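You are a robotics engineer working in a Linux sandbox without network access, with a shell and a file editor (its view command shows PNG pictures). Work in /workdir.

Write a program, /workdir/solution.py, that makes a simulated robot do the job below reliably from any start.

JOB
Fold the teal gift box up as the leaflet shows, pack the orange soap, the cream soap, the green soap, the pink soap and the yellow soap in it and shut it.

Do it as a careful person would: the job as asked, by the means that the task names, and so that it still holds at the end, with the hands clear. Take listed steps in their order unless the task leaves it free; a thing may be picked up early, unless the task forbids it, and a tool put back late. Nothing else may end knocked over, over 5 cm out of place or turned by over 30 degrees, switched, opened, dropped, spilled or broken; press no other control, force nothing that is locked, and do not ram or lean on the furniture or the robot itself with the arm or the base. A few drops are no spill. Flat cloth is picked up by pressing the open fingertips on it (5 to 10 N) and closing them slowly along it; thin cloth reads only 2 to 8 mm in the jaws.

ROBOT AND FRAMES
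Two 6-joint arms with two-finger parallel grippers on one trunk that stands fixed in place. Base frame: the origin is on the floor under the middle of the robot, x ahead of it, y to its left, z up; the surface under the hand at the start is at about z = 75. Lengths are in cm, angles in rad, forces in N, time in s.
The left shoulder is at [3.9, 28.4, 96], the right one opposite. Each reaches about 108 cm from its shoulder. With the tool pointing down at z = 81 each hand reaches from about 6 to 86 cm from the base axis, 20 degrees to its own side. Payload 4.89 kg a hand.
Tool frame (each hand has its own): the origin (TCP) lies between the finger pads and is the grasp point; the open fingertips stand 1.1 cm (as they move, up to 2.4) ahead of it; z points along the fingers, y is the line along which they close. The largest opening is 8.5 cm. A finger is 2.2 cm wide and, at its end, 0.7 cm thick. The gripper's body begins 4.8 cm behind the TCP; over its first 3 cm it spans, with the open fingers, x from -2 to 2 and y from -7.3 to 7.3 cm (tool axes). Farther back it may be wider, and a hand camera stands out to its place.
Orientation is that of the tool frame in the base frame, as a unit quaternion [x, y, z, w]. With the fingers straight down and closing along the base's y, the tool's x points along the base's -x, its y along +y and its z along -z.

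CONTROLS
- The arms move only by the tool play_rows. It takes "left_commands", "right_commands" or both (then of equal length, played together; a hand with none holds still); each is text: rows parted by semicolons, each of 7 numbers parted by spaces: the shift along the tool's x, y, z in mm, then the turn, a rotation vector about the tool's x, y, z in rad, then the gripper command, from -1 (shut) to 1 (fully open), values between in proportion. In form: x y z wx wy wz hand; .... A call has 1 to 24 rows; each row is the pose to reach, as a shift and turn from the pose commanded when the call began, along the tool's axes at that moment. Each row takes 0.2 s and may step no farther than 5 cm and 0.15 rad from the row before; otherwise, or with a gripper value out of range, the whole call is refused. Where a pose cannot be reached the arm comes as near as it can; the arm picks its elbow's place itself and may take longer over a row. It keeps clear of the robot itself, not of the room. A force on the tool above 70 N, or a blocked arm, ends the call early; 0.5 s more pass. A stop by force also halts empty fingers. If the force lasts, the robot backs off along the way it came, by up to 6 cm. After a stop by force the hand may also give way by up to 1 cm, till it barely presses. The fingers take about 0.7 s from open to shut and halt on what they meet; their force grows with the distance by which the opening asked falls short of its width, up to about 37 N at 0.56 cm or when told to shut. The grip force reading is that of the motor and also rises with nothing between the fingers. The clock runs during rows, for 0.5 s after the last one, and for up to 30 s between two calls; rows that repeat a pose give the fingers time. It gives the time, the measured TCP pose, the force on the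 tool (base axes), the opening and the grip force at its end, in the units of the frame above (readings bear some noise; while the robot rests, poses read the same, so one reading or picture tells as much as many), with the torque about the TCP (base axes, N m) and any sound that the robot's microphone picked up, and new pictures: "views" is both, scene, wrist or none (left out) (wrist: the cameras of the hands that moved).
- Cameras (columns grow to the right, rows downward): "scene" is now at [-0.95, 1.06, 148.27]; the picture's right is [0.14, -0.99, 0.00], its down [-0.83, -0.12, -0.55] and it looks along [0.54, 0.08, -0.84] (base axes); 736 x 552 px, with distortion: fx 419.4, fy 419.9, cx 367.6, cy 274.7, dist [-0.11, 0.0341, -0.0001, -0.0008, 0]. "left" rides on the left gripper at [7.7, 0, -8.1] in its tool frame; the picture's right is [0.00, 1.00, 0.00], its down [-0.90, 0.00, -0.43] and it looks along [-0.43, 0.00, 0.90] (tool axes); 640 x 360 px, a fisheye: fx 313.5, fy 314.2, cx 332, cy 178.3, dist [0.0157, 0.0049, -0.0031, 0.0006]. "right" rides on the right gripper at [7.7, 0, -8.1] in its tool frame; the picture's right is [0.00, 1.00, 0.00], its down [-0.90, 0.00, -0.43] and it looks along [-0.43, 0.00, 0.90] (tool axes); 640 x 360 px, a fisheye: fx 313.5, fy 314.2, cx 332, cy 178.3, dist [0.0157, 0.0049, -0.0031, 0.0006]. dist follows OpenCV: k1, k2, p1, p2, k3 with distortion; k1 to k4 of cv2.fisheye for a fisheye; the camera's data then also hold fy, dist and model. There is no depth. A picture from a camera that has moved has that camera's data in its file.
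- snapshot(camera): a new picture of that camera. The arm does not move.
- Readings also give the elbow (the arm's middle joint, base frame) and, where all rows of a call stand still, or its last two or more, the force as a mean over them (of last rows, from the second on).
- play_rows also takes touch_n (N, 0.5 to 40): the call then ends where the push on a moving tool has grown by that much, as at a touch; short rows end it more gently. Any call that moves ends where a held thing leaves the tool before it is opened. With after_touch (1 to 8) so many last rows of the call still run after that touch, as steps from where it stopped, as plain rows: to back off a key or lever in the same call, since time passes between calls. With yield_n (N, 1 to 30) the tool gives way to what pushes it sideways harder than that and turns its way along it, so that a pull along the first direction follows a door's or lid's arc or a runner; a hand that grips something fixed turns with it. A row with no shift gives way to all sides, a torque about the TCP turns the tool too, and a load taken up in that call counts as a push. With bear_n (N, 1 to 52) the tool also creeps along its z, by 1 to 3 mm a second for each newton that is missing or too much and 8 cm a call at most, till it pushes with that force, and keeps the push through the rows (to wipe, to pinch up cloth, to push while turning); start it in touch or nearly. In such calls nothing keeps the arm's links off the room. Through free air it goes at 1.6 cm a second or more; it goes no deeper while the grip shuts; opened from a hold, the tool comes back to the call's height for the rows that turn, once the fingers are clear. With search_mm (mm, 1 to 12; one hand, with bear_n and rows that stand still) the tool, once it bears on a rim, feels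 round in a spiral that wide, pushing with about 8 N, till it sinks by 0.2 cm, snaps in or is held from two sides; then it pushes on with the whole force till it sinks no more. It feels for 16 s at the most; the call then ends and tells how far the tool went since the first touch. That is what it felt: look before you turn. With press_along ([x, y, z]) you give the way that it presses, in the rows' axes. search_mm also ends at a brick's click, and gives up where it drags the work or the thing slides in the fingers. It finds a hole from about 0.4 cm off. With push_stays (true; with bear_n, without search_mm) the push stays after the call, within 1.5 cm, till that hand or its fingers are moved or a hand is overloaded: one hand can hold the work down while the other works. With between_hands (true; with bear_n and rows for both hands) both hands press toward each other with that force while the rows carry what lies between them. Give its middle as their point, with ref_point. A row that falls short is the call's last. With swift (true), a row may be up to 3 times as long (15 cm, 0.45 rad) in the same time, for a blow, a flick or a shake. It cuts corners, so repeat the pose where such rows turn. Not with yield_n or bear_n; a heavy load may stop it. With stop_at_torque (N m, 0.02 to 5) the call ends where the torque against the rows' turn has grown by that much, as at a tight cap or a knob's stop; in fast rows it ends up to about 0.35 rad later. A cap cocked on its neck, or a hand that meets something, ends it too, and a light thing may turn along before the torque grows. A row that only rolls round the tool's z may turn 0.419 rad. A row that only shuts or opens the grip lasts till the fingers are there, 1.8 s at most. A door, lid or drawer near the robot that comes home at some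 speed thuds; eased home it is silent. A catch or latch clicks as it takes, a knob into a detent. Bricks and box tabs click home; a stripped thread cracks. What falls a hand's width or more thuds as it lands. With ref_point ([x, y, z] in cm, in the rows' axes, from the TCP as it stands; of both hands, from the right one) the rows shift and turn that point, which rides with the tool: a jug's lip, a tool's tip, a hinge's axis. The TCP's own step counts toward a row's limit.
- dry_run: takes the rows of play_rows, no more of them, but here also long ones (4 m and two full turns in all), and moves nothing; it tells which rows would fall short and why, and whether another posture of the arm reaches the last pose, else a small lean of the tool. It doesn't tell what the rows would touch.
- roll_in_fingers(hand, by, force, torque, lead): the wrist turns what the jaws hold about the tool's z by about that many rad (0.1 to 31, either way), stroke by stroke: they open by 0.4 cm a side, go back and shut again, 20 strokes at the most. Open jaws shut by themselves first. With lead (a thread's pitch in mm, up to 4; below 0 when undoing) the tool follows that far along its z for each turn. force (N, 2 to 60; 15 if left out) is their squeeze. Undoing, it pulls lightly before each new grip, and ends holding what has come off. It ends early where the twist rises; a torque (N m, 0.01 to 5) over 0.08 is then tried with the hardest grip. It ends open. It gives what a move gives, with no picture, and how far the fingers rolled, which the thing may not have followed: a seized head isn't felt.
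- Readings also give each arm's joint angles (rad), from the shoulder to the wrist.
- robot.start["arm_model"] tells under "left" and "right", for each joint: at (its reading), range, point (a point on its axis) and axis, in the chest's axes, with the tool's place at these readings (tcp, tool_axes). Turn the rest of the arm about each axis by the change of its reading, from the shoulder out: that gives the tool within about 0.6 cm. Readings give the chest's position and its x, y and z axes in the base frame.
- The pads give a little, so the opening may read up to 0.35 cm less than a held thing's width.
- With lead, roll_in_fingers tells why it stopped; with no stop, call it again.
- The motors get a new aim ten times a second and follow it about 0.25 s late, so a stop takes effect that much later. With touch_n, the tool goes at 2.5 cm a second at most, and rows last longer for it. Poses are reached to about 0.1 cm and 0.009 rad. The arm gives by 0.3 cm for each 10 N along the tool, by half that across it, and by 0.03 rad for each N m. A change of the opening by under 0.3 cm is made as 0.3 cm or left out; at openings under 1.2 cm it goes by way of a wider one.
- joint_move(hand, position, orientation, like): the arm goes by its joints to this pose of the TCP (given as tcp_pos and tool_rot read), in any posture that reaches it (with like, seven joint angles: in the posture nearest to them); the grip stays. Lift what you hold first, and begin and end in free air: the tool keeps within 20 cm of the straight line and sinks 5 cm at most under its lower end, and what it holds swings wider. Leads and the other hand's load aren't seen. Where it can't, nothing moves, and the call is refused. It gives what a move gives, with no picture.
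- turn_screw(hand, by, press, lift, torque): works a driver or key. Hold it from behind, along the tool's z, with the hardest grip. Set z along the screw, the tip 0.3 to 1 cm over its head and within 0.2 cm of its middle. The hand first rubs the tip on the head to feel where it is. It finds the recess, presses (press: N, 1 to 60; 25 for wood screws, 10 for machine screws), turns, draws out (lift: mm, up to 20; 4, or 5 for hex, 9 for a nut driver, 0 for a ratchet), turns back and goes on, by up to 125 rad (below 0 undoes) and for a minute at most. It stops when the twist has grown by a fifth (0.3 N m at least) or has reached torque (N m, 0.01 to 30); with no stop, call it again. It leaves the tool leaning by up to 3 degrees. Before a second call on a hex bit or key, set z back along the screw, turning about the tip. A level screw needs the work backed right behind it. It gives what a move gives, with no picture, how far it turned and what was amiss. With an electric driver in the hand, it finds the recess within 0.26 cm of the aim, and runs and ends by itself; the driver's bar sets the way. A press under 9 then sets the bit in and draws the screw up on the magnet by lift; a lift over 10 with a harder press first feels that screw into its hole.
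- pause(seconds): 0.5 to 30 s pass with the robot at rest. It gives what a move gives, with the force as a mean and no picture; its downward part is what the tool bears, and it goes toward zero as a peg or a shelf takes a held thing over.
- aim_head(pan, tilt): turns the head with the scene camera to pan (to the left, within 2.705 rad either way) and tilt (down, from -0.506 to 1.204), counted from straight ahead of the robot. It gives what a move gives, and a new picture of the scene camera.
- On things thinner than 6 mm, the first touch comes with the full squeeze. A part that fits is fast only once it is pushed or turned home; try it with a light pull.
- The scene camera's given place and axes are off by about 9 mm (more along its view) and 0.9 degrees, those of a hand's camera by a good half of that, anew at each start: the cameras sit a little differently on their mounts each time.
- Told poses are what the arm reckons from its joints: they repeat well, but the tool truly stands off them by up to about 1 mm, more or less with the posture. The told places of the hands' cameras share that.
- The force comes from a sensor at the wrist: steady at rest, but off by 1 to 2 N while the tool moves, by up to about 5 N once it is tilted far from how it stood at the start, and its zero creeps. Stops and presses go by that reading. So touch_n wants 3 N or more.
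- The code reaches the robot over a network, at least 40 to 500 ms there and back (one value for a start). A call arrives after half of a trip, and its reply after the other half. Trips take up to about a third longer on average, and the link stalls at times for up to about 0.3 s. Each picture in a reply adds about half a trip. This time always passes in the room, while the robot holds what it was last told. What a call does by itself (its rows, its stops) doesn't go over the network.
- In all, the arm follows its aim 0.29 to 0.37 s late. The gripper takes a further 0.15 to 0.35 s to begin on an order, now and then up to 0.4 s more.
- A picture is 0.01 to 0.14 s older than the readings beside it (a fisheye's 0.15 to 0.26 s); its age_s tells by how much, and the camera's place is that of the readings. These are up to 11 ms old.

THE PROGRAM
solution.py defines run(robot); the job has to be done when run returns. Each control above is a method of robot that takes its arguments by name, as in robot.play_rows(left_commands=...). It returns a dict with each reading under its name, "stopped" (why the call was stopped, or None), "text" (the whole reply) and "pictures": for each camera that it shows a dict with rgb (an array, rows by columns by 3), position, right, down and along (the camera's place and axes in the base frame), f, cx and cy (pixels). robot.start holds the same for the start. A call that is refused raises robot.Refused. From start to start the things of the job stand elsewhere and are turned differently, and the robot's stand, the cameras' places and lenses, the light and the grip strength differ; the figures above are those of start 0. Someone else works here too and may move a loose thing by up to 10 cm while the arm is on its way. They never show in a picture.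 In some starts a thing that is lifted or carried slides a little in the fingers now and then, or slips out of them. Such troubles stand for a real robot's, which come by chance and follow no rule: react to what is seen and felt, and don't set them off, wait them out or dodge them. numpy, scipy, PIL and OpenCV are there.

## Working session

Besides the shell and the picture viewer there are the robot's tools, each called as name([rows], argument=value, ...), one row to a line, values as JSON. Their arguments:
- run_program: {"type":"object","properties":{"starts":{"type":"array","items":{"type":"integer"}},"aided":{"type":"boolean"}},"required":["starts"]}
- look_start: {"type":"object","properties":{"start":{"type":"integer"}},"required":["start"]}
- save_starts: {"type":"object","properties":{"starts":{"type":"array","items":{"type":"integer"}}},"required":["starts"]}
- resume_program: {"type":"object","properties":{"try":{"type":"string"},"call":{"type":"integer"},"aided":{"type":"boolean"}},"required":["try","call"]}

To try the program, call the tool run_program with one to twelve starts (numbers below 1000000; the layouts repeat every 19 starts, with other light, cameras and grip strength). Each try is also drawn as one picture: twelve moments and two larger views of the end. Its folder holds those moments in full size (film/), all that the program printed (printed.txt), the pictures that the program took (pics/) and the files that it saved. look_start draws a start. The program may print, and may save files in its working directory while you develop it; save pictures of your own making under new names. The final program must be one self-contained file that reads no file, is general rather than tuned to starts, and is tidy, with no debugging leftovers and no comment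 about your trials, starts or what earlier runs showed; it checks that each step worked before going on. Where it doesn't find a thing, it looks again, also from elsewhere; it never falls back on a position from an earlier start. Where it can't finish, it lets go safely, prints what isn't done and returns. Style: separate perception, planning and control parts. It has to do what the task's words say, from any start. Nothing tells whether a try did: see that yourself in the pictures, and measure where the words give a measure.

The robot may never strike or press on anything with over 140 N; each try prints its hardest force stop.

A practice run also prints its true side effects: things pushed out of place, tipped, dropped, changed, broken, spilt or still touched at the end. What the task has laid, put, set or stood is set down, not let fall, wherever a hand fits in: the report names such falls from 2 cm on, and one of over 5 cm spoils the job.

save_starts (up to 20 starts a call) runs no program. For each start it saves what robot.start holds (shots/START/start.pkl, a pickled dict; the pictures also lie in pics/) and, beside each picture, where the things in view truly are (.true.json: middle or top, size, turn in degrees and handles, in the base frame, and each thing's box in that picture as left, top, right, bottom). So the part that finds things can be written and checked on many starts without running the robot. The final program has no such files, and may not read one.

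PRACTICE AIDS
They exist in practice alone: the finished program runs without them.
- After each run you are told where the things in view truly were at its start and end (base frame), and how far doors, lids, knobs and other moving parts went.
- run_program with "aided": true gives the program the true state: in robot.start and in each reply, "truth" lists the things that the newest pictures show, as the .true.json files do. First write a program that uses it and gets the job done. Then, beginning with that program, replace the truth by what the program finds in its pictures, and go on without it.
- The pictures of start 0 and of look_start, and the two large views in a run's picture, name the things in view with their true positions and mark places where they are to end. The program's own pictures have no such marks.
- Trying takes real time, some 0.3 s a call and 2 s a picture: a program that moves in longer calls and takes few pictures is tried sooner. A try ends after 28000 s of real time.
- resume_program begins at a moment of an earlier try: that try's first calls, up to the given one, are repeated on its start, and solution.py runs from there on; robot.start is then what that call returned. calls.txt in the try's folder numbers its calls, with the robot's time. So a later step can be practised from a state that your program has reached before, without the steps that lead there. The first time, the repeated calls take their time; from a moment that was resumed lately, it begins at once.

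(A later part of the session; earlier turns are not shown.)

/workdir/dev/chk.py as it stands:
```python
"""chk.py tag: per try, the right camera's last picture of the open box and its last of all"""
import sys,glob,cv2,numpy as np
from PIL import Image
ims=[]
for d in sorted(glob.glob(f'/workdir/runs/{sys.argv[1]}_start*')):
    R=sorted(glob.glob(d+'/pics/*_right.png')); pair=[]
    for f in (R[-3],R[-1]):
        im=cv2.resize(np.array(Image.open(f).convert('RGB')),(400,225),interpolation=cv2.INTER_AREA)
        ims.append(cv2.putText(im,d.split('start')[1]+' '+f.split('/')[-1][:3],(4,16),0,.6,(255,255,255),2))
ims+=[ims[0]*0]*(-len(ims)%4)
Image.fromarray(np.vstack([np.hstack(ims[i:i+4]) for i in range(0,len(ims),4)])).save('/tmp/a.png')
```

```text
truly, parts that move: teal gift box left lid wing turns from 90 (shut) to 0 (open) degrees: 0 at the start, 0 to 94.5 on the way, 87.7 at the end; clothes peg jaw turns from 0 (shut) to 18 (open) degrees: -0 at the start, -0 to -0 on the way, -0 at the end; clothes peg jaw turns from 0 (shut) to 18 (open) degrees: -0 at the start, -0 to -0 on the way, -0 at the end; teal gift box left back ear turns from 90 (shut) to 0 (open) degrees: 0 at the start, -27.9 to 152.5 on the way, 90.9 at the end; teal gift box lid turns from 90 (shut) to 0 (open) degrees: 0 at the start, -3 to 92 on the way, 92 at the end; teal gift box lid flap turns from 90 (shut) to 0 (open) degrees: 0 at the start, 0 to 143.4 on the way, 88.3 at the end; teal gift box back wall turns from 90 (shut) to 0 (open) degrees: -0 at the start, -0.7 to 90.5 on the way, 90.5 at the end; teal gift box left side turns from 90 (shut) to 0 (open) degrees: 0 at the start, 0 to 146.6 on the way, 89.5 at the end
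The box is folded, packed and shut.

start 124: the program ran to its end; ended at 1114 s after 434 calls; force stops 0; side effects: none; picture: runs/072_start124/film.png
truly, at the start (base frame, cm): teal gift box middle [51.6, 21.7, 75.1], turned -99.0 degrees; orange soap middle [63.9, -16.5, 76.8], turned 83.0 degrees; teal gift box inside top [51.7, 21.7, 75.3], turned -99.0 degrees; cream soap middle [61.7, -6.0, 76.8], turned 76.0 degrees; green soap middle [56.1, -15.2, 76.8], turned 78.0 degrees; pink soap middle [53.9, -4.6, 76.8], turned 85.0 degrees; yellow soap middle [48.2, -13.8, 76.8], turned 81.0 degrees; teal gift box left back ear middle [64.0, 32.9, 75.1], turned to 0.0 degrees (shut 90.0, open 0.0); teal gift box left lid wing middle [74.2, 30.3, 75.1], turned to 0.0 degrees (shut 90.0, open 0.0); gift box leaflet middle [67.6, 57.6, 88.3], turned -92.0 degrees; teal gift box left side middle [53.7, 34.6, 75.1], turned to 0.0 degrees (shut 90.0, open 0.0); clothes peg jaw middle [67.1, -47.8, 86.0], turned to -0.0 degrees (shut 0.0, open 18.0); clothes peg middle [68.2, -47.8, 86.0], turned -89.0 degrees; clothes peg middle [64.3, -47.9, 86.0], turned -91.0 degrees; clothes peg jaw middle [63.3, -48.0, 86.0], turned to -0.0 degrees (shut 0.0, open 18.0); teal gift box back wall middle [62.0, 20.0, 75.1], turned to -0.0 degrees (shut 90.0, open 0.0)
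truly, at the end (base frame, cm): teal gift box inside top [43.1, 22.9, 75.3], turned -100.0 degrees; teal gift box right lid wing middle [41.3, 12.7, 77.8], turned to 87.8 degrees (shut 90.0, open 0.0); teal gift box right side middle [41.0, 12.4, 77.6], turned to 89.8 degrees (shut 90.0, open 0.0); teal gift box left side middle [44.8, 33.4, 77.6], turned to 89.5 degrees (shut 90.0, open 0.0); teal gift box left lid wing middle [44.9, 33.0, 77.8], turned to 87.7 degrees (shut 90.0, open 0.0); teal gift box wall top middle [35.2, 24.3, 80.0], turned to 89.9 degrees (shut 90.0, open 0.0); teal gift box lid middle [43.4, 22.8, 79.6], turned to 92.2 degrees (shut 90.0, open 0.0); teal gift box front wall middle [34.8, 24.3, 77.6], turned to 89.4 degrees (shut 90.0, open 0.0); teal gift box inner wall middle [35.5, 24.2, 77.6], turned to 89.2 degrees (shut 90.0, open 0.0); teal gift box lid flap middle [35.9, 24.1, 77.3], turned to 88.0 degrees (shut 90.0, open 0.0); teal gift box back wall middle [50.9, 21.5, 77.6], turned to 90.3 degrees (shut 90.0, open 0.0); soap board middle [56.9, -10.2, 75.4], turned 80.0 degrees; gift box leaflet middle [67.6, 57.6, 88.3], turned -92.0 degrees
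truly, parts that move: teal gift box left back ear turns from 90 (shut) to 0 (open) degrees: 0 at the start, -26.8 to 152.7 on the way, 90.8 at the end; teal gift box left lid wing turns from 90 (shut) to 0 (open) degrees: 0 at the start, 0 to 92.9 on the way, 87.7 at the end; teal gift box left side turns from 90 (shut) to 0 (open) degrees: 0 at the start, 0 to 145.7 on the way, 89.5 at the end; clothes peg jaw turns from 0 (shut) to 18 (open) degrees: -0 at the start, -0 to -0 on the way, -0 at the end; clothes peg jaw turns from 0 (shut) to 18 (open) degrees: -0 at the start, -0 to -0 on the way, -0 at the end; teal gift box back wall turns from 90 (shut) to 0 (open) degrees: -0 at the start, -0.3 to 90.6 on the way, 90.3 at the end; teal gift box left front ear turns from 90 (shut) to 0 (open) degrees: -0 at the start, -26.8 to 151.8 on the way, 89.6 at the end; teal gift box front wall turns from 90 (shut) to 0 (open) degrees: -0 at the start, -0.1 to 90.6 on the way, 89.4 at the end
The box is folded, packed and shut.

start 129: the program ran to its end; ended at 1034 s after 429 calls; force stops 0; side effects: none; picture: runs/072_start129/film.png
truly, at the start (base frame, cm): teal gift box middle [45.1, 22.2, 75.1], turned -104.0 degrees; orange soap middle [60.0, -5.3, 76.8], turned 161.0 degrees; teal gift box inside top [45.3, 22.2, 75.3], turned -104.0 degrees; cream soap middle [49.2, -5.2, 76.8], turned 154.0 degrees; green soap middle [56.9, -12.7, 76.8], turned 156.0 degrees; pink soap middle [46.2, -12.6, 76.8], turned 163.0 degrees; yellow soap middle [53.9, -20.1, 76.8], turned 159.0 degrees; soap board middle [52.3, -10.8, 75.4], turned 158.0 degrees; teal gift box left lid wing middle [68.4, 28.7, 75.1], turned to 0.0 degrees (shut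 90.0, open 0.0); gift box leaflet middle [71.7, 60.9, 88.3], turned -97.0 degrees; teal gift box left back ear middle [58.6, 32.2, 75.1], turned to 0.0 degrees (shut 90.0, open 0.0); clothes peg jaw middle [53.8, -42.9, 86.0], turned to -0.0 degrees (shut 0.0, open 18.0); clothes peg middle [54.9, -42.9, 86.0], turned -92.0 degrees; clothes peg middle [51.1, -42.9, 86.0], turned -89.0 degrees; clothes peg jaw middle [50.0, -42.9, 86.0], turned to -0.0 degrees (shut 0.0, open 18.0); clothes peg jaw middle [58.3, -43.0, 86.0], turned to -0.0 degrees (shut 0.0, open 18.0)
truly, at the end (base frame, cm): teal gift box inside top [43.1, 24.0, 75.3], turned -101.0 degrees; teal gift box right lid wing middle [41.2, 13.9, 77.8], turned to 87.8 degrees (shut 90.0, open 0.0); teal gift box right side middle [40.9, 13.6, 77.6], turned to 89.5 degrees (shut 90.0, open 0.0); teal gift box left side middle [44.9, 34.5, 77.6], turned to 89.6 degrees (shut 90.0, open 0.0); teal gift box left lid wing middle [45.1, 34.1, 77.8], turned to 87.8 degrees (shut 90.0, open 0.0); teal gift box wall top middle [35.2, 25.6, 79.9], turned to 92.5 degrees (shut 90.0, open 0.0); teal gift box lid middle [43.3, 24.0, 79.6], turned to 92.0 degrees (shut 90.0, open 0.0); teal gift box front wall middle [34.8, 25.6, 77.6], turned to 89.4 degrees (shut 90.0, open 0.0); teal gift box inner wall middle [35.5, 25.5, 77.6], turned to 86.6 degrees (shut 90.0, open 0.0); teal gift box lid flap middle [35.9, 25.4, 77.3], turned to 88.3 degrees (shut 90.0, open 0.0); teal gift box back wall middle [50.9, 22.5, 77.6], turned to 90.5 degrees (shut 90.0, open 0.0); soap board middle [52.3, -10.8, 75.4], turned 158.0 degrees; gift box leaflet middle [71.7, 60.9, 88.3], turned -97.0 degrees
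truly, parts that move: teal gift box left lid wing turns from 90 (shut) to 0 (open) degrees: 0 at the start, 0 to 93.2 on the way, 87.8 at the end; teal gift box left back ear turns from 90 (shut) to 0 (open) degrees: 0 at the start, -27.9 to 153.3 on the way, 90.8 at the end; clothes peg jaw turns from 0 (shut) to 18 (open) degrees: -0 at the start, -0 to -0 on the way, -0 at the end; clothes peg jaw turns from 0 (shut) to 18 (open) degrees: -0 at the start, -0 to -0 on the way, -0 at the end; clothes peg jaw turns from 0 (shut) to 18 (open) degrees: -0 at the start, -0 to -0 on the way, -0 at the end; teal gift box left side turns from 90 (shut) to 0 (open) degrees: 0 at the start, 0 to 146.4 on the way, 89.6 at the end; teal gift box left front ear turns from 90 (shut) to 0 (open) degrees: -0 at the start, -27.9 to 150.4 on the way, 89.6 at the end; clothes peg jaw turns from 0 (shut) to 18 (open) degrees: -0 at the start, -0 to -0 on the way, -0 at the end
Trying again: stopped in row 9 (right hand): the held thing left the tool; the commanded pose is now the measured one
The box is folded, packed and shut.
```

```bash
cd /workdir/dev; python3 chk.py 072; cmp ../solution.py solution_071.py.keep && echo unchanged
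```

```text
unchanged
```

View /tmp/a.png

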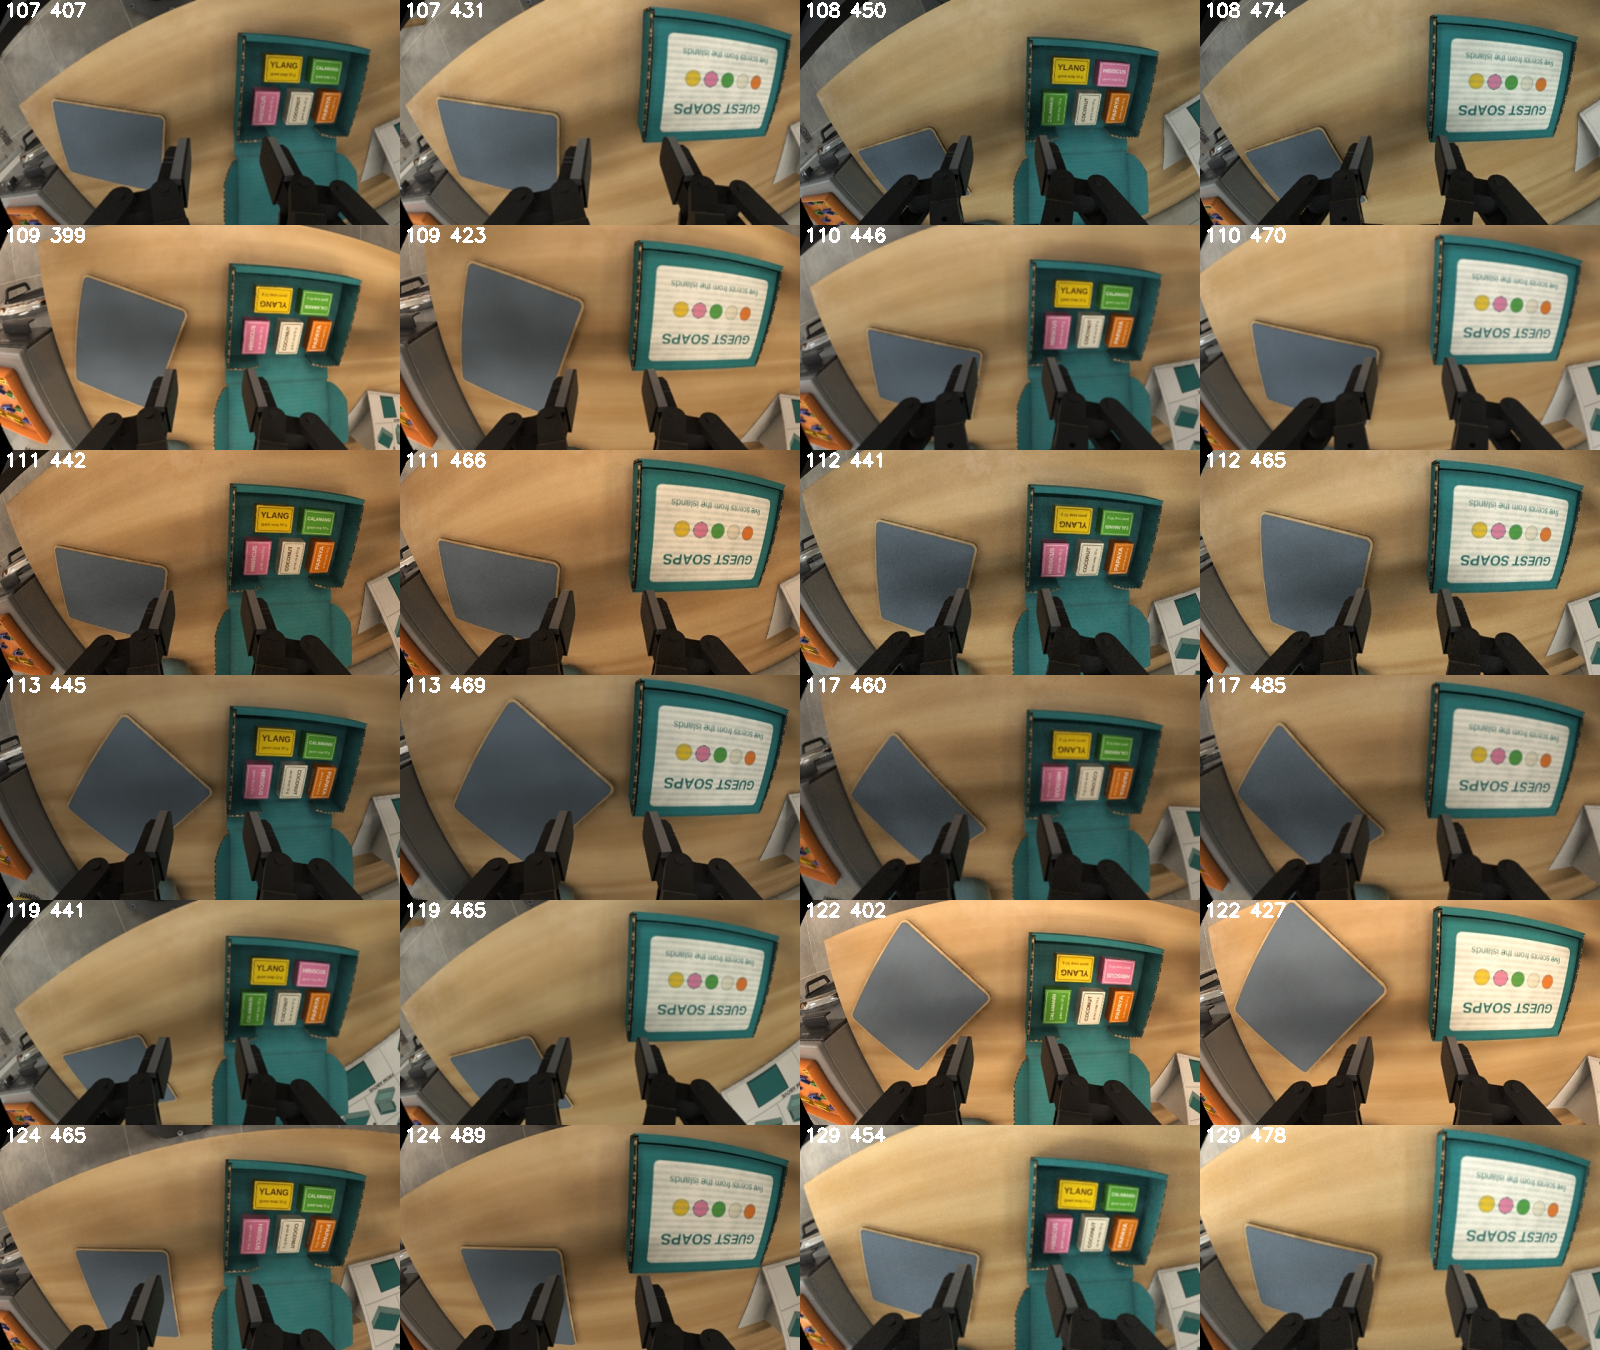

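```bash
cd /workdir && cmp solution.py dev/solution_071.py.keep && echo same && python3 -m py_compile solution.py && echo compiles && wc -l solution.py && ls && ls -d */ | head -50 && grep -n "open(\|pickle\|truth\|imwrite\|np.load\|np.save" solution.py | head
```

```text
same
compiles
2093 solution.py
__pycache__
dev
pics
runs
shots
solution.py
src
start0
__pycache__/
dev/
pics/
runs/
shots/
src/
start0/
```

```bash
cd /workdir && find . -maxdepth 3 -name calls.txt | grep -E "07[12]" | sort | head -30
```

```text
./runs/071_start100/calls.txt
./runs/071_start101/calls.txt
./runs/071_start102/calls.txt
./runs/071_start103/calls.txt
./runs/071_start104/calls.txt
./runs/071_start105/calls.txt
./runs/071_start106/calls.txt
./runs/071_start95/calls.txt
./runs/071_start96/calls.txt
./runs/071_start97/calls.txt
./runs/071_start98/calls.txt
./runs/071_start99/calls.txt
./runs/072_start107/calls.txt
./runs/072_start108/calls.txt
./runs/072_start109/calls.txt
./runs/072_start110/calls.txt
./runs/072_start111/calls.txt
./runs/072_start112/calls.txt
./runs/072_start113/calls.txt
./runs/072_start117/calls.txt
./runs/072_start119/calls.txt
./runs/072_start122/calls.txt
./runs/072_start124/calls.txt
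./runs/072_start129/calls.txt
```

```bash
cd /workdir/runs && ls 071_start95 && head -c 1500 071_start95/calls.txt && echo ... && for d in 071_start95 071_start100 071_start104 071_start105 071_start106 072_start108 072_start129; do echo "=== $d"; cat $d/printed.txt | head -30; grep -n -i "left the tool" $d/calls.txt | cut -c1-260; done
```

```text
calls.txt
film
film.png
pics
printed.txt
solution.py
1 1.6 s play_rows
2 5.2 s play_rows
3 7.4 s play_rows
4 9.7 s play_rows
5 11.2 s aim_head
6 12.2 s snapshot
7 17.2 s play_rows
8 19.5 s play_rows
9 23.3 s play_rows
10 24.0 s snapshot
11 28.0 s play_rows
12 28.8 s snapshot
13 31.1 s play_rows
14 31.9 s snapshot
15 35.9 s play_rows
16 36.6 s snapshot
17 40.8 s play_rows
18 45.5 s play_rows
19 46.3 s snapshot
20 50.3 s play_rows
21 51.0 s snapshot
22 53.4 s play_rows
23 54.1 s snapshot
24 58.1 s play_rows
25 58.8 s snapshot
26 64.8 s play_rows
27 66.5 s play_rows
28 67.3 s snapshot
29 76.4 s play_rows
30 82.2 s play_rows
31 84.1 s play_rows
32 85.9 s play_rows
33 88.1 s play_rows
34 89.4 s play_rows
35 90.8 s play_rows
36 91.5 s snapshot
37 93.6 s play_rows
38 95.3 s play_rows
39 96.9 s play_rows
40 99.6 s play_rows
41 101.0 s play_rows
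42 105.3 s play_rows
43 107.9 s play_rows
44 111.9 s play_rows
45 126.7 s pause
46 129.4 s play_rows
47 132.7 s play_rows
48 133.4 s snapshot
49 140.5 s play_rows
50 143.1 s play_rows
51 145.7 s play_rows
52 146.5 s snapshot
53 151.9 s play_rows
54 153.6 s play_rows
55 159.4 s play_rows
56 160.9 s play_rows
57 162.5 s play_rows
58 164.5 s play_rows
59 165.2 s snapshot
60 168.5 s play_rows
61 172.3 s play_rows
62 174.0 s play_rows
63 176.2 s play_rows
64 177.5 s play_rows
65 178.9 s play_rows
66 179.6 s snapshot
67 182.6 s play_rows
68 184.3 s play_rows
69 185.9 s play_rows
70 189.4 s play_rows
71 193.8 s play_rows
72 196.2 s play_rows
73 200.2 s play_rows
74 215.1 s pause
75 217.8 s play_rows
76...
=== 071_start95
Trying again: stopped in row 4 (right hand): the held thing left the tool; the commanded pose is now the measured one
The box is folded, packed and shut.
=== 071_start100
Trying again: stopped in row 4 (right hand): the held thing left the tool; the commanded pose is now the measured one
The box is folded, packed and shut.
=== 071_start104
Trying again: stopped in row 4 (right hand): the held thing left the tool; the commanded pose is now the measured one
The box is folded, packed and shut.
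=== 071_start105
Trying again: stopped in row 10 (right hand): the held thing left the tool; the commanded pose is now the measured one
The box is folded, packed and shut.
=== 071_start106
Trying again: stopped in row 4 (right hand): the held thing left the tool; the commanded pose is now the measured one
Trying again: stopped in row 4 (right hand): the held thing left the tool; the commanded pose is now the measured one
The box is folded, packed and shut.
=== 072_start108
Trying again: stopped in row 4 (right hand): the held thing left the tool; the commanded pose is now the measured one
Trying again: stopped in row 4 (right hand): the held thing left the tool; the commanded pose is now the measured one
Trying again: stopped in row 14 (right hand): the held thing left the tool; the commanded pose is now the measured one
The box is folded, packed and shut.
=== 072_start129
Trying again: stopped in row 9 (right hand): the held thing left the tool; the commanded pose is now the measured one
The box is folded, packed and shut.
```

```bash
cd /workdir && grep -n "Trying again" -B14 -A8 solution.py | head -80; grep -n "retry\|attempt\|again(" solution.py | head -40
```

```text
1563-
1564-    def persist(self, step, *args):
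1565-        """Do a step; where it fails, step back, look at the box afresh and try again."""
1566-        for tries_left in (2, 1, 0):
1567-            try:
1568-                if tries_left < 2 and self.table:
1569-                    for side in HANDS:
1570-                        self.travel(side, resting(side, -2, 24), 28)
1571-                    self.look(-1, 1, reach=3.0)
1572-                return step(*args)
1573-            except Failure as failure:
1574-                self.withdraw()
1575-                if not tries_left:
1576-                    raise
1577:                print('Trying again:', failure)
1578-
1579-
1580-class Folder(Bench):
1581-    """The leaflet's steps."""
1582-
1583-    def hold_floor(self, side):
1584-        """One hand holds the floor down; the other waits beside the box and looks."""
1585-        self.travel(-side, resting(-side))
--
1956-
1957-    def pack(self, colour):
1958-        """Pack one soap; one that slips or lands badly is taken up again."""
1959-        failed = []
1960-        for _ in range(8):
1961-            self.approach(colour, failed)
1962-            grip, spot = self.plan(colour, failed)
1963-            try:
1964-                failed.append(grip)
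1965-                self.pick(grip, spot)
1966-                failed.clear()
1967-                with self.hands.carrying():
1968-                    self.put(colour, grip, spot) if spot else self.put_back(colour, grip)
1969-            except Failure as failure:
1970:                print('Trying again:', failure)
1971-                self.lose(colour, self.hands.aim[1].p)
1972-                if self.holds(grip) and self.hands.aim[1].gap < grip.width:
1973-                    self.set_down(0)
1974-                self.hands.rise(1, self.eyes.place.z + 12)
1975-                continue
1976-            if spot and self.lies_in(colour, spot):
1977-                self.packed[colour] = spot
1978-                return
```

```bash
cd /workdir && sed -n '1700,2093p' solution.py
```

```text
    def lid_worker(self):
        """The hand that has the better reach behind the lid."""
        layout = self.layout
        return max(HANDS, key=lambda s: min(layout.margin(layout.square(), back_stage(s)).max(), 2.5) + 0.1 * s)

    def raise_back(self):
        """Fold the back wall up, and lay the lid down again for the work on its wings and flap."""
        side = self.lid_worker()
        self.make_room(back_stage(side), wing_stage(-1), wing_stage(1))
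        rest = tip_pose((side * 9, 20, 24), side * U, gap=4.5)
        self.travel(side, rest)
        self.hold(-side, BACK_HOLDS[-side])
        self.look(side)
        if self.angle('back wall') < 20:
            self.unsettle(('back wall', 0, 70), ('lid', 0, 30), ('flap', 0, 40))
            self.open_flap(side)
            self.go(side, FLAPS[side].wedge(depth=1.3), 0.7)
            self.go(side, [BACKS[side].at_face(a, 22.8) for a in np.arange(2, 96, 4)], 1.5)
            self.glide(side, BACKS[side].arc(94, 30, 22.8) + [BACKS[side].at_face(30, 28)], 2.5)
            self.travel(side, rest, 24)
            self.look(side)
        if self.angle('back wall') < 20:
            raise Failure('the back wall does not stay up')
        self.unsettle(('back wall', 0, 50), ('lid', -10, 20), ('flap', 0, 40))
        on_lid = LID_HOLDS[side]
        self.go(side, [shifted(on_lid.pose(height), -6 * V) for height in (18, 10)])
        self.go(side, [on_lid.pose(1.2)] * 2, 1.5)
        self.press(side, on_lid.pose(CARD - 1.3), on_lid.push)
        self.hands.wait(5)
        self.go(side, [shifted(on_lid.pose(7), -2 * V)], 1.0)
        self.travel(side, resting(side, 14))
        self.travel(-side, resting(-side, 8))
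        self.look(side)

    def open_flap(self, side):
        """Bend the flap up a little, so that a finger fits under it."""
        if self.angle('flap') < 15:
            self.lift_edge(side, FLAPS[side], 15, 56)
        else:
            self.travel(side, shifted(FLAPS[side].wedge()[0], Z * 10), 12)

    def hold_lid(self, side, hold):
        """Press the lid flat; the tray may then tip up a little by the back wall's spring."""
        self.hold(side, hold)
        self.assume(lid=0.0, floor=0.1, back_wall=0.1)
        self.unsettle(('floor', 'back wall', 0.1, 30))
        self.look(-side)

    def release_lid(self, side, v):
        self.unsettle(('back wall', 0.1, 45))
        self.assume(floor=0.0, lid=0.1)
        self.hands.go(side, [shifted(self.hands.aim[side], Z * 7)], 1.0)
        self.travel(side, resting(side, v))
        self.look(side)

    def fold_wings(self):
        for side in HANDS:
            name = HANDS[side] + ' wing'
            if self.angle(name) < 34:
                self.make_room(wing_stage(side), wing_stage(1), back_stage(self.lid_worker()))
                self.travel(side, resting(side, 20))
                self.hold_lid(-side, WING_HOLDS[-side])
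                self.fold(side, [(name, 0, 100)], WINGS[side], resting(side, 20), 100, 0.5, 42)
                self.release_lid(-side, 14)

    def fold_flap(self):
        side = self.lid_worker()
        self.make_room(back_stage(side))
        rest = tip_pose((side * 7, 28, 15), side * U, gap=4.5)
        self.travel(side, rest)
        self.hold_lid(-side, FLAP_HOLDS[-side])
        self.fold(side, [('flap', 0, 100)], FLAPS[side], rest, 150, 6, 71)
        self.release_lid(-side, 4)

    def stand_lid(self):
        """Raise the back wall again and break the crease of the lid."""
        side = self.lid_worker()
        self.make_room(back_stage(side))
        if side > 0:
            self.travel(-1, on_front_wall(-1, -7.9, 10))
            self.look(-1)
            self.stand_on_wall(-1)
        else:
            self.travel(-1, resting(-1, 14, 20), 20)
            self.hold(1, CORNER_HOLD)
            self.look(-1)
        self.unsettle(('back wall', 10, 75), ('lid', 0.1, 45))
        path = tilting_lid(side, max(3.0, self.angle('back wall') - 4), 112)
        self.travel(side, shifted(path[0], V * 2.5 + Z * 3), 18)
        self.go(side, [shifted(path[0], V * 2.5)] * 2, 1.0)
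        self.go(side, path + path[-1:] * 8, 1.5)
        self.go(side, tilting_lid(side, 34, 112)[::-1], 2.0)
        self.go(side, [shifted(self.pose(side), V * 2 + Z * 10)])
        self.travel(side, resting(side, 6, 24), 26)
        self.travel(-side, resting(-side, -2, 18))
        self.look(side, -side)
        if self.angle('back wall') < 28:
            raise Failure('the back wall does not stay up')


class Packer(Bench):
    """Takes the soaps to the box with the right hand."""
    CARRY = 6.4

    def __init__(self, robot):
        super().__init__(robot)
        self.packed = {}

    def in_box(self, soap):
        u, v, _ = self.eyes.place.local(soap.place.origin)
        return abs(u) < 12 and abs(v) < 10

    def soaps_showing(self):
        """The colours of the soaps that the last look at the box showed in it."""
        return {colour for view in self.eyes.views for colour in SOAP_COLOURS
                if any(map(self.in_box, find_soap(view, colour, self.eyes.place.z + CARD)))}

    def awkward(self, soap):
        """Whether a soap lies in or by the box, on a narrow face, or on something else."""
        u, v, z = self.eyes.place.local(soap.place.origin)
        return abs(u) < 16 and abs(v) < 13 or soap.size[2] > SOAP[2] or z > BOARD_HEIGHT + 1.0

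    def blocks(self, colour):
        """What the fingers have to keep clear of."""
        place = self.eyes.place
        walls = [(Place(*place.points((*middle, 0))[:2], place.yaw, place.z), size) for middle, size in TRAY_WALLS]
        return walls + [(soap.place, soap.size) for other, soap in self.soaps.items() if other != colour]

    def cross(self, goal, height):
        """Travel round the raised lid."""
        place, now = self.eyes.place, self.hands.aim[1]
        start, end = place.local(now.p), place.local(goal.p)
        if (start[0] < 19) != (end[0] < 19) and max(start[1], end[1]) > 0:
            via = place.points((21, min(start[1], end[1], 0), max(height, min(start[2], end[2]))))
            self.hands.travel(1, Pose(via, (goal if end[0] < 19 else now).R, goal.gap), via[2])
        self.hands.travel(1, goal, place.z + height)

    def over_another(self, soap, colour):
        return any(np.all(abs(other.place.local(soap.place.origin)[:2]) < other.size[:2] / 2)
                   for name, other in self.soaps.items() if name != colour)

    def sight(self, colour, camera='right'):
        """The soap in a new picture, or None; other soaps that are seen to have moved are noted too."""
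        def off(fit, other):
            return np.linalg.norm(fit.place.origin - self.soaps[other].place.origin) if other in self.soaps else 0.0

        def doubt(fit):
            return fit.misfit + 0.008 * min(off(fit, colour), 20)

        def best(height):
            fits = find_soap(view, colour, self.eyes.place.z + height, STANCES, 0.3 if camera == 'right' else 0.05)
            fits = [fit for fit in fits if self.table.accessible(fit.place.origin) and off(fit, colour) < 45]
            return min((fit for fit in fits if doubt(fit) < 0.34), key=doubt, default=None)

        view = self.eyes.view(camera)
        for other in [other for other in self.soaps if other != colour and other not in self.packed]:
            fits = find_soap(view, other, self.soaps[other].place.z, slack=0.1)
            moved = all(off(fit, other) > 2.5 for fit in fits)
            if fits and moved and fits[0].misfit < 0.12 and off(fits[0], other) < 14:
                self.soaps[other] = fits[0]
        soap = best(0.5)
        return best(0.5 + SOAP[2]) if soap and self.over_another(soap, colour) else soap

    def search(self, colour):
        """Look for a soap from higher up, and from elsewhere."""
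        place = self.eyes.place
        board = np.median([soap.place.origin for soap in self.soaps.values()], axis=0)
        last = self.soaps[colour].place.origin if colour in self.soaps else board
        for point in (last, place.points((2, 0, 0)), place.points((22, 0, 0)), board):
            self.cross(tip_pose((point[0] - 3, point[1], place.z + 26), -U, gap=8.0), 26)
            if soap := self.sight(colour):
                return soap
        self.park(1)
        if soap := self.sight(colour, 'scene'):
            return soap
        raise Failure(f'the {colour} soap is not in sight')

    def plan(self, colour, failed):
        """The grip for a soap and its spot in the box; an awkward soap gets none, as it has to be laid down first."""
        soap = self.soaps[colour]
        direct = not self.awkward(soap) and len(failed) < 2
        free = [spot for spot in SPOTS if direct and spot not in self.packed.values()]
        return choose_grip(soap, free, self.blocks(colour), self.hands.arms[1], self.table, failed)

    def approach(self, colour, failed):
        """Bring the open hand over the soap, till two looks agree on where it lies, the later ones more roughly."""
        soap = self.soaps.get(colour) or self.search(colour)
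        for looks in range(8):
            self.soaps[colour] = soap
            if self.awkward(soap):
                self.cross(tip_pose((soap.place.x + 5.2, soap.place.y, self.eyes.place.z + 15), -U, gap=8.0), 15)
            else:
                self.cross(self.plan(colour, failed)[0].pose(4.5, 1.6), 8 if looks else 11)
            seen = self.sight(colour)
            alike = seen and (seen.size == soap.size).all()
            if alike and np.linalg.norm((seen.place.origin - soap.place.origin)[:2]) < 0.3 + 0.25 * looks:
                self.soaps[colour] = seen
                return
            soap = seen or self.search(colour)
        raise Failure(f'the {colour} soap does not keep still')

    def pick(self, grip, spot):
        wider = 1.6 if grip.room(self.blocks(None)) > 0 or not self.in_box(grip.soap) else 1.0
        self.cross(grip.pose(2.5 if spot else 6.5, wider), 7)
        higher = max(0.0, self.eyes.place.z - grip.soap.place.z)
        if self.hands.touches(1, [grip.pose(higher, wider)], 6):
            higher = self.hands.aim[1].p[2] - grip.pose(0, wider).p[2] + 0.4
            if spot and higher > 1.4:
                raise Failure('something is in the way of the fingers')
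        self.hands.go(1, [grip.pose(higher, -0.4)])
        if not self.holds(grip) or spot and self.hands.measured(1).gap > grip.width + 0.2:
            self.hands.go(1, [grip.pose(higher, wider)])
            raise Failure('missed the soap')

    def lift(self, grip, height):
        self.hands.go(1, [shifted(self.hands.aim[1], Z * (self.eyes.place.z + height - grip.soap.place.z))], 1.5)

    def holds(self, grip):
        return self.hands.measured(1).gap > grip.width - 0.3

    def set_down(self, quickly):
        """Lower the soap, the first cm quickly, till it touches, and let go."""
        self.hands.go(1, [shifted(self.hands.aim[1], -Z * quickly)], 1.5)
        self.hands.touches(1, [shifted(self.hands.aim[1], -Z * 7)], 3.5, 0.3)
        opened = shifted(self.hands.aim[1], Z * 0.1)._replace(gap=self.hands.measured(1).gap + 0.85)
        self.hands.go(1, [opened] * 6)
        self.hands.go(1, [shifted(opened, -8 * opened.R[:, 2])], 2.0)

    def put(self, colour, grip, spot):
        """Carry the soap to its spot, see how it sits in the fingers, and set it down there."""
        place = self.eyes.place
        pose = grip.holding((spot.x, spot.y, self.CARRY), -V)
        self.lift(grip, self.CARRY)
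        self.cross(place.pose(pose), self.CARRY)
        fits = find_soap(self.eyes.view('right'), colour, place.z + self.CARRY, slack=0.3)
        if not self.holds(grip):
            raise Failure(f'the {colour} soap slipped out')
        bottom = self.CARRY
        if fits:
            _, v, bottom = place.local(fits[0].place.origin)
            if abs(v - spot.y) > 0.3:
                self.go(1, [shifted(pose, V * np.clip(spot.y - v, -2.5, 2.5))], 1.0)
        self.set_down(min(bottom, self.CARRY) - CARD - 1.5)

    def put_back(self, colour, grip):
        """Lay an awkward soap flat on a free place."""
        landing = choose_landing(grip, self.homes, self.blocks(colour), self.hands.arms[1], self.table)
        self.lift(grip, self.CARRY + 2)
        self.cross(shifted(landing, Z * (self.CARRY + 1.5)), self.CARRY + 2)
        self.set_down(self.CARRY - 2.5)
        self.lose(colour, landing.p)

    def lose(self, colour, point):
        """All that is known of the soap is that it lies somewhere under this point."""
        self.soaps[colour] = Soap(Place(*point[:2], 0, self.eyes.place.z + SOAP[2]), SOAP, np.inf)

    def pack(self, colour):
        """Pack one soap; one that slips or lands badly is taken up again."""
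        failed = []
        for _ in range(8):
            self.approach(colour, failed)
            grip, spot = self.plan(colour, failed)
            try:
                failed.append(grip)
                self.pick(grip, spot)
                failed.clear()
                with self.hands.carrying():
                    self.put(colour, grip, spot) if spot else self.put_back(colour, grip)
            except Failure as failure:
                print('Trying again:', failure)
                self.lose(colour, self.hands.aim[1].p)
                if self.holds(grip) and self.hands.aim[1].gap < grip.width:
                    self.set_down(0)
                self.hands.rise(1, self.eyes.place.z + 12)
                continue
            if spot and self.lies_in(colour, spot):
                self.packed[colour] = spot
                return
        raise Failure(f'the {colour} soap is not in the box')

    def lies_in(self, colour, spot):
        """Look whether the soap lies flat in its spot."""
        place = self.eyes.place
        self.travel(1, tip_pose((spot.x / 2 + 2, -3, 14), -V, gap=7.5))
        self.look(1)
        meant = Place(*place.points(spot.origin)[:2], place.yaw + spot.yaw, place.z + CARD)
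        self.soaps[colour] = Soap(meant, SOAP, 0.0)
        soap = self.soaps[colour] = self.sight(colour) or self.search(colour)
        u, v, z = self.eyes.place.local(soap.place.origin)
        return soap.size[2] == SOAP[2] and z < 1.2 and abs(u - spot.x) < 1.0 and abs(v - spot.y) < 1.1

    def pack_soaps(self):
        if not self.packed:
            self.make_room(SHUT_STAGE)
        self.clear_hand(-1, self.eyes.place)
        for colour in SOAP_COLOURS:
            if colour not in self.packed:
                self.pack(colour)
        for colour in SOAP_COLOURS.keys() - self.soaps_showing():
            if not self.lies_in(colour, self.packed[colour]):
                del self.packed[colour]
                raise Failure(f'the {colour} soap is out of its place')


class Job(Folder, Packer):
    """Shuts the box, and strings the steps together."""

    def at_corners(self, steps):
        self.hands.follow({s: [self.eyes.place.pose(at_corner(s, *step)) for step in steps] for s in HANDS})

    def tuck_wings(self):
        """Raise the lid, squeeze its wings in and lower it till they stand within the sides."""
        self.travel(-1, resting(-1, -2, 20), 20)
        self.travel(1, resting(1, -2, 20), 20)
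        self.assume(lid=4.0)
        self.unsettle(('back wall', 10, 75), ('lid', 0.1, 55))
        self.look(-1, 1)
        start = min(55, self.angle('back wall') + self.angle('lid'))
        self.glide(1, [tip_pose((21, 0, 18), -V, gap=4.5), tip_pose((20, 22, 17), -V, gap=4.5),
                       at_corner(1, start, 0, 5, 1), at_corner(1, start, 0, 4)])
        self.glide(1, [at_corner(1, a, 0) for a in np.linspace(start, 90, 9)], 2.0)
        self.go(-1, [BESIDE_LID, at_corner(-1, 90, 0, 3, 5), at_corner(-1, 90, 0, 2),
                     at_corner(-1, 90, 0)])
        self.at_corners([(a, 0) for a in range(93, 121, 3)])
        self.at_corners([(120 + fold / 25, fold) for fold in range(5, 96, 5)])
        self.at_corners([(a, 95) for a in np.linspace(126, 155, 14)])
        self.hands.wait(2)
        self.at_corners([(155, fold) for fold in range(90, -1, -5)])
        self.go(-1, [at_corner(-1, 155, 0, 1), at_corner(-1, 155, 0, 2, 4), tip_pose((-12, -12, 17), -V, gap=5),
                     on_front_wall(-1, -12, 12), on_front_wall(-1, -12, 12)], 3.0)

    def return_to_lid(self):
        """Take up the work on a lid whose wings stand within the sides already."""
        tilt = min(155, self.angle('back wall') + self.angle('lid'))
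        self.go(1, [at_corner(1, tilt, 0, 2, 4), at_corner(1, tilt, 0, 1), at_corner(1, 155, 0)], 2.0)
        self.travel(-1, on_front_wall(-1, -12, 12), 17)

    def tuck_flap(self):
        """The left fingers guide the flap behind the front wall while the right hand presses the lid home."""
        self.assume(back_wall=90.0, left_wing=88.0, right_wing=88.0, lid=64.0)
        self.unsettle(('lid', 55, 72))
        self.look(-1)
        self.go(-1, [on_front_wall(-1, -11, 6)])
        self.stand_on_wall(-1)
        self.go(1, [at_corner(1, a, 0) for a in np.linspace(157, 169, 12)])
        self.go(-1, [on_front_wall(-1, v, z) for v, z in ((-8.5, 5.6), (-10, 7), (-12, 12))], 1.0)
        self.go(1, [at_corner(1, a, 0) for a in np.linspace(171, 185, 14)])
        self.hands.wait(14)
        self.go(1, [at_corner(1, 185, 0, 0, 2)], 0.5)

    def shut(self):
        try:
            if self.angle('back wall') < 75:
                self.tuck_wings()
                self.tuck_flap()
            elif self.angle('lid') < 82:
                self.return_to_lid()
                self.tuck_flap()
            self.check_lid()
        finally:
            self.unsettle(('back wall', 10, 92), ('lid', 0.1, 96))

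    def check_lid(self):
        """With the hands clear, the lid has to stay level, with its flap inside, and hide the soaps."""
        self.travel(1, resting(1, 1, 16), 16)
        self.travel(-1, resting(-1, -10, 16), 16)
        self.assume(back_wall=90.0, lid=90.0, flap=90.0)
        self.unsettle(('lid', 30, 96), ('flap', 0, 90))
        self.look(1)
        if self.angle('flap') < 52:
            raise Failure('the flap is outside the box')
        self.unsettle(('lid', 30, 96))
        self.look(-1, 1)
        if self.angle('lid') + self.angle('back wall') < 174 or len(self.soaps_showing()) > 1:
            raise Failure('the lid is not shut')

    def work(self):
        steps = [('find the box and the soaps', self.survey), ('fold the sides', self.fold_sides),
                 ('turn the ears in', self.fold_ears), ('lock the front wall', self.roll_front),
                 ('raise the back wall', self.raise_back), ('fold the wings', self.fold_wings),
                 ('fold the flap', self.fold_flap), ('stand the lid up', self.stand_lid),
                 ('pack the soaps', self.pack_soaps), ('shut the lid', self.shut)]
        for done, (_, step) in enumerate(steps):
            try:
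                self.persist(step)
            except Failure as failure:
                print(f'Stopped, as {failure}. Not done:', ', '.join(what for what, _ in steps[done:]))
                return
        print('The box is folded, packed and shut.')


def run(robot):
    Job(robot).work()
```

```bash
cd /workdir && grep -n "left the tool\|def carrying\|self.loaded\|stopped" solution.py; sed -n "$(grep -n 'class Hands' solution.py | cut -d: -f1),+130p" solution.py
```

```text
1202:        self.robot, self.reply, self.heard, self.loaded = robot, robot.start, '', False
1246:    def carrying(self):
1248:        self.loaded = True
1252:            self.loaded = False
1266:            if stop := self.reply['stopped']:
1269:                row = re.search(r'row (\d+).*left the tool', stop)
1270:                if self.loaded or not row:
class Hands:
    """Moves the two hands along poses in the base frame.  A side is -1 (left) or 1 (right)."""
    ROWS = 24

    def __init__(self, robot):
        self.robot, self.reply, self.heard, self.loaded = robot, robot.start, '', False
        chest = np.array(robot.start['chest position'])
        self.arms = {s: Arm(robot.start['arm_model'][name], chest) for s, name in HANDS.items()}
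        self.aim = {s: self.measured(s) for s in HANDS}
        self.zero = {s: np.zeros(3) for s in HANDS}

    def reading(self, side, name):
        return np.array(self.reply[f'{HANDS[side]}_{name}'], float)

    def measured(self, side):
        return Pose(self.reading(side, 'tcp_pos'), Rotation.from_quat(self.reading(side, 'tool_rot')).as_matrix(),
                    min(8.5, float(self.reading(side, 'opening'))))

    def force(self, side):
        return self.reading(side, 'ft_force') - self.zero[side]

    def astray(self, side):
        """How far the hand is from where it was sent, in cm; a turn counts as 10 cm for each rad."""
        now, aim = self.measured(side), self.aim[side]
        return max(np.linalg.norm(now.p - aim.p), 10 * Rotation.from_matrix(now.R.T @ aim.R).magnitude())

    def tare(self, side):
        """In free air: take the force as zero, and the hand to be where it reads."""
        self.zero[side] = self.reading(side, 'ft_force')
        if self.astray(side) > 0.15:
            self.resync(side)

    def resync(self, *sides):
        self.aim.update({s: self.measured(s)._replace(gap=self.aim[s].gap) for s in sides})

    def take(self, reply):
        self.reply = reply
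        self.heard += str(reply.get('heard') or '')

    def wait(self, seconds):
        self.take(self.robot.pause(seconds=seconds))

    def rows(self, side, poses):
        p, R, _ = self.aim[side]
        return ';'.join('%.2f %.2f %.2f %.5f %.5f %.5f %.4f' % (
            *((pose.p - p) @ R * 10), *Rotation.from_matrix(R.T @ pose.R).as_rotvec(),
            np.clip(pose.gap / 4.25 - 1, -1, 1)) for pose in poses)

    @contextmanager
    def carrying(self):
        """Meanwhile it is a mishap when a thing leaves the fingers."""
        self.loaded = True
        try:
            yield
        finally:
            self.loaded = False

    def play(self, paths, touch=None):
        """Play paths of equal length, one row a pose.  Gives what is left of them where card slid out of a hand."""
        options = {'touch_n': touch} if touch else {}
        length = len(next(iter(paths.values())))
        for first in range(0, length, self.ROWS):
            parts = {s: path[first:first + self.ROWS] for s, path in paths.items()}
            commands = {HANDS[s] + '_commands': self.rows(s, part) for s, part in parts.items()}
            try:
                self.take(self.robot.play_rows(**commands, **options))
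            except self.robot.Refused as refusal:
                raise Failure(f'a move was refused: {refusal}') from refusal
            self.aim.update({s: part[-1] for s, part in parts.items()})
            if stop := self.reply['stopped']:
                meant = {s: paths.get(s, [self.aim[s]] * length) for s in HANDS}
                self.resync(*HANDS)
                row = re.search(r'row (\d+).*left the tool', stop)
                if self.loaded or not row:
                    raise Stopped(stop)
                return {s: path[min(first + int(row[1]), length) - 1:] for s, path in meant.items()}
            if any('out of reach' in key for key in self.reply) and max(map(self.astray, paths)) > 0.4:
                self.resync(*paths)
                raise OutOfReach('a pose is out of reach')
        return {}

    def in_rows(self, waypoints, step):
        """Straight paths from waypoint to waypoint, with both hands in step if both have waypoints."""
        paths = {s: [self.aim[s]] for s in waypoints}
        for goals in zip(*waypoints.values()):
            legs = [(path[-1], goal) for path, goal in zip(paths.values(), goals)]
            turns = [Rotation.from_matrix(a.R.T @ b.R).as_rotvec() for a, b in legs]
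            count = math.ceil(max(1, *[np.linalg.norm(b.p - a.p) / step for a, b in legs],
                                  *[np.linalg.norm(w) / 0.14 for w in turns]))
            for path, (a, b), w in zip(paths.values(), legs, turns):
                path += [Pose(a.p + (b.p - a.p) * k, a.R @ Rotation.from_rotvec(w * k).as_matrix(), b.gap)
                         for k in np.arange(1, count + 1) / count]
        return {s: path[1:] for s, path in paths.items()}

    def follow(self, waypoints, step=4.0, touch=None):
        """Go through the waypoints; a call that ends early as card slides through the fingers is taken up again."""
        for _ in range(8):
            if not (waypoints := self.play(self.in_rows(waypoints, step), touch)):
                return
        raise Stopped('the card keeps catching in the fingers')

    def go(self, side, poses, step=4.0, touch=None):
        self.follow({side: poses}, step, touch)

    def touches(self, side, poses, force, step=0.5):
        """Go on till something is touched; False if nothing was."""
        try:
            self.go(side, poses, step, force)
        except Stopped:
            return True
        return False

    def travel(self, side, goal, height):
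        """Rise to the height, cross over while turning the way that the wrist allows, and come down.

        The hand ends as near to the goal as the arm reaches.
        """
        start, arm = self.aim[side], self.arms[side]
        goal = arm.within(goal)
        over = [shifted(pose, Z * max(0.0, height - pose.p[2])) for pose in (start, goal)]
        roll = arm.roll(goal.p, goal.R) - arm.roll(start.p, start.R)
        if abs(roll) > 120:
            over.insert(1, Pose((over[0].p + over[1].p) / 2, start.R @ turn(Z, -roll / 2), goal.gap))
        for _ in range(2):
            with suppress(OutOfReach):
                return self.go(side, [arm.within(pose) for pose in over] + [goal])
            over = over[-1:]

    def rise(self, side, height):
        self.travel(side, shifted(self.aim[side], Z * max(0.0, height - self.aim[side].p[2])), 0)
```

```bash
cd /workdir/runs && ls 071_start95/pics | wc -l; ls 071_start95/pics | tail -30; ls 071_start95/film; wc -l 07[12]_start*/calls.txt
```

```text
164
405_right.json
405_right.png
413_right.json
413_right.png
419_right.json
419_right.png
420_right.json
420_right.png
423_right.json
423_right.png
425_right.json
425_right.png
432_right.json
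432_right.png
439_right.json
439_right.png
440_right.json
440_right.png
443_left.json
443_left.png
444_right.json
444_right.png
454_left.json
454_left.png
466_right.json
466_right.png
467_left.json
467_left.png
468_right.json
468_right.png
00_0s.png
01_29s.png
02_67s.png
03_105s.png
04_161s.png
05_241s.png
06_375s.png
07_522s.png
08_688s.png
09_809s.png
10_946s.png
11_1086s.png
   418 071_start100/calls.txt
   385 071_start101/calls.txt
   388 071_start102/calls.txt
   390 071_start103/calls.txt
   389 071_start104/calls.txt
   441 071_start105/calls.txt
   404 071_start106/calls.txt
   414 071_start95/calls.txt
   387 071_start96/calls.txt
   426 071_start97/calls.txt
   423 071_start98/calls.txt
   392 071_start99/calls.txt
   382 072_start107/calls.txt
   421 072_start108/calls.txt
   373 072_start109/calls.txt
   418 072_start110/calls.txt
   415 072_start111/calls.txt
   414 072_start112/calls.txt
   417 072_start113/calls.txt
   433 072_start117/calls.txt
   415 072_start119/calls.txt
   377 072_start122/calls.txt
   434 072_start124/calls.txt
   429 072_start129/calls.txt
  9785 total
```

```bash
cd /workdir && grep -n "carrying()" solution.py; for n in $(grep -n "carrying()" solution.py | cut -d: -f1); do echo "--- $n"; sed -n "$((n-22)),$((n+14))p" solution.py; done
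```

```text
1459:        with self.hands.carrying():
1967:                with self.hands.carrying():
--- 1459
        self.look(-1, reach=3.0)

    def make_room(self, *stages):
        """Slide the box, if need be, to where the hands have room for the first of the stages."""
        for _ in range(3):
            goal = self.layout.best_place(stages, self.eyes.place)
            if self.eyes.place.apart(goal) < 0.3:
                return
            walls = [s for s in HANDS if self.angle(HANDS[s] + ' side') > 60]
            self.slide(self.layout.carrier(walls, self.eyes.place, goal), goal)

    def slide(self, side, goal):
        """Grip a side wall and move the box by it."""
        self.clear_hand(-side, self.eyes.place, goal)
        self.travel(side, on_side_wall(side, 11, 4.0))
        self.look(side)
        way = self.layout.way(self.eyes.place, goal, side)
        grip = on_side_wall(side, 2.0, 0.0)
        self.go(side, [grip._replace(gap=4.0)], 1.5)
        self.go(side, [grip])
        if self.hands.measured(side).gap < 0.08:
            raise Failure('missed the side wall')
        with self.hands.carrying():
            self.hands.go(side, [place.pose(grip) for place in way[1:] + way[-1:]], 1.5)
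        self.eyes.place = goal
        self.go(side, [grip._replace(gap=2.5)])
        self.travel(side, on_side_wall(side, 13, 2.5))
        self.look(side, reach=2.0)

    def clear_hand(self, side, *places):
        """Let go and wait on the hand's own side, clear of the box at each of these places."""
        self.held.pop(side, None)
        y, z = -side * (max(-side * place.y for place in places) + 29), self.eyes.place.z
        self.hands.travel(side, tip_pose((40, np.clip(y, -32, 54), z + 28), -U, gap=4.5), z + 24)

    # ---- working the card ----

--- 1967
    def put_back(self, colour, grip):
        """Lay an awkward soap flat on a free place."""
        landing = choose_landing(grip, self.homes, self.blocks(colour), self.hands.arms[1], self.table)
        self.lift(grip, self.CARRY + 2)
        self.cross(shifted(landing, Z * (self.CARRY + 1.5)), self.CARRY + 2)
        self.set_down(self.CARRY - 2.5)
        self.lose(colour, landing.p)

    def lose(self, colour, point):
        """All that is known of the soap is that it lies somewhere under this point."""
        self.soaps[colour] = Soap(Place(*point[:2], 0, self.eyes.place.z + SOAP[2]), SOAP, np.inf)

    def pack(self, colour):
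        """Pack one soap; one that slips or lands badly is taken up again."""
        failed = []
        for _ in range(8):
            self.approach(colour, failed)
            grip, spot = self.plan(colour, failed)
            try:
                failed.append(grip)
                self.pick(grip, spot)
                failed.clear()
                with self.hands.carrying():
                    self.put(colour, grip, spot) if spot else self.put_back(colour, grip)
            except Failure as failure:
                print('Trying again:', failure)
                self.lose(colour, self.hands.aim[1].p)
                if self.holds(grip) and self.hands.aim[1].gap < grip.width:
                    self.set_down(0)
                self.hands.rise(1, self.eyes.place.z + 12)
                continue
            if spot and self.lies_in(colour, spot):
                self.packed[colour] = spot
                return
        raise Failure(f'the {colour} soap is not in the box')

    def lies_in(self, colour, spot):
```

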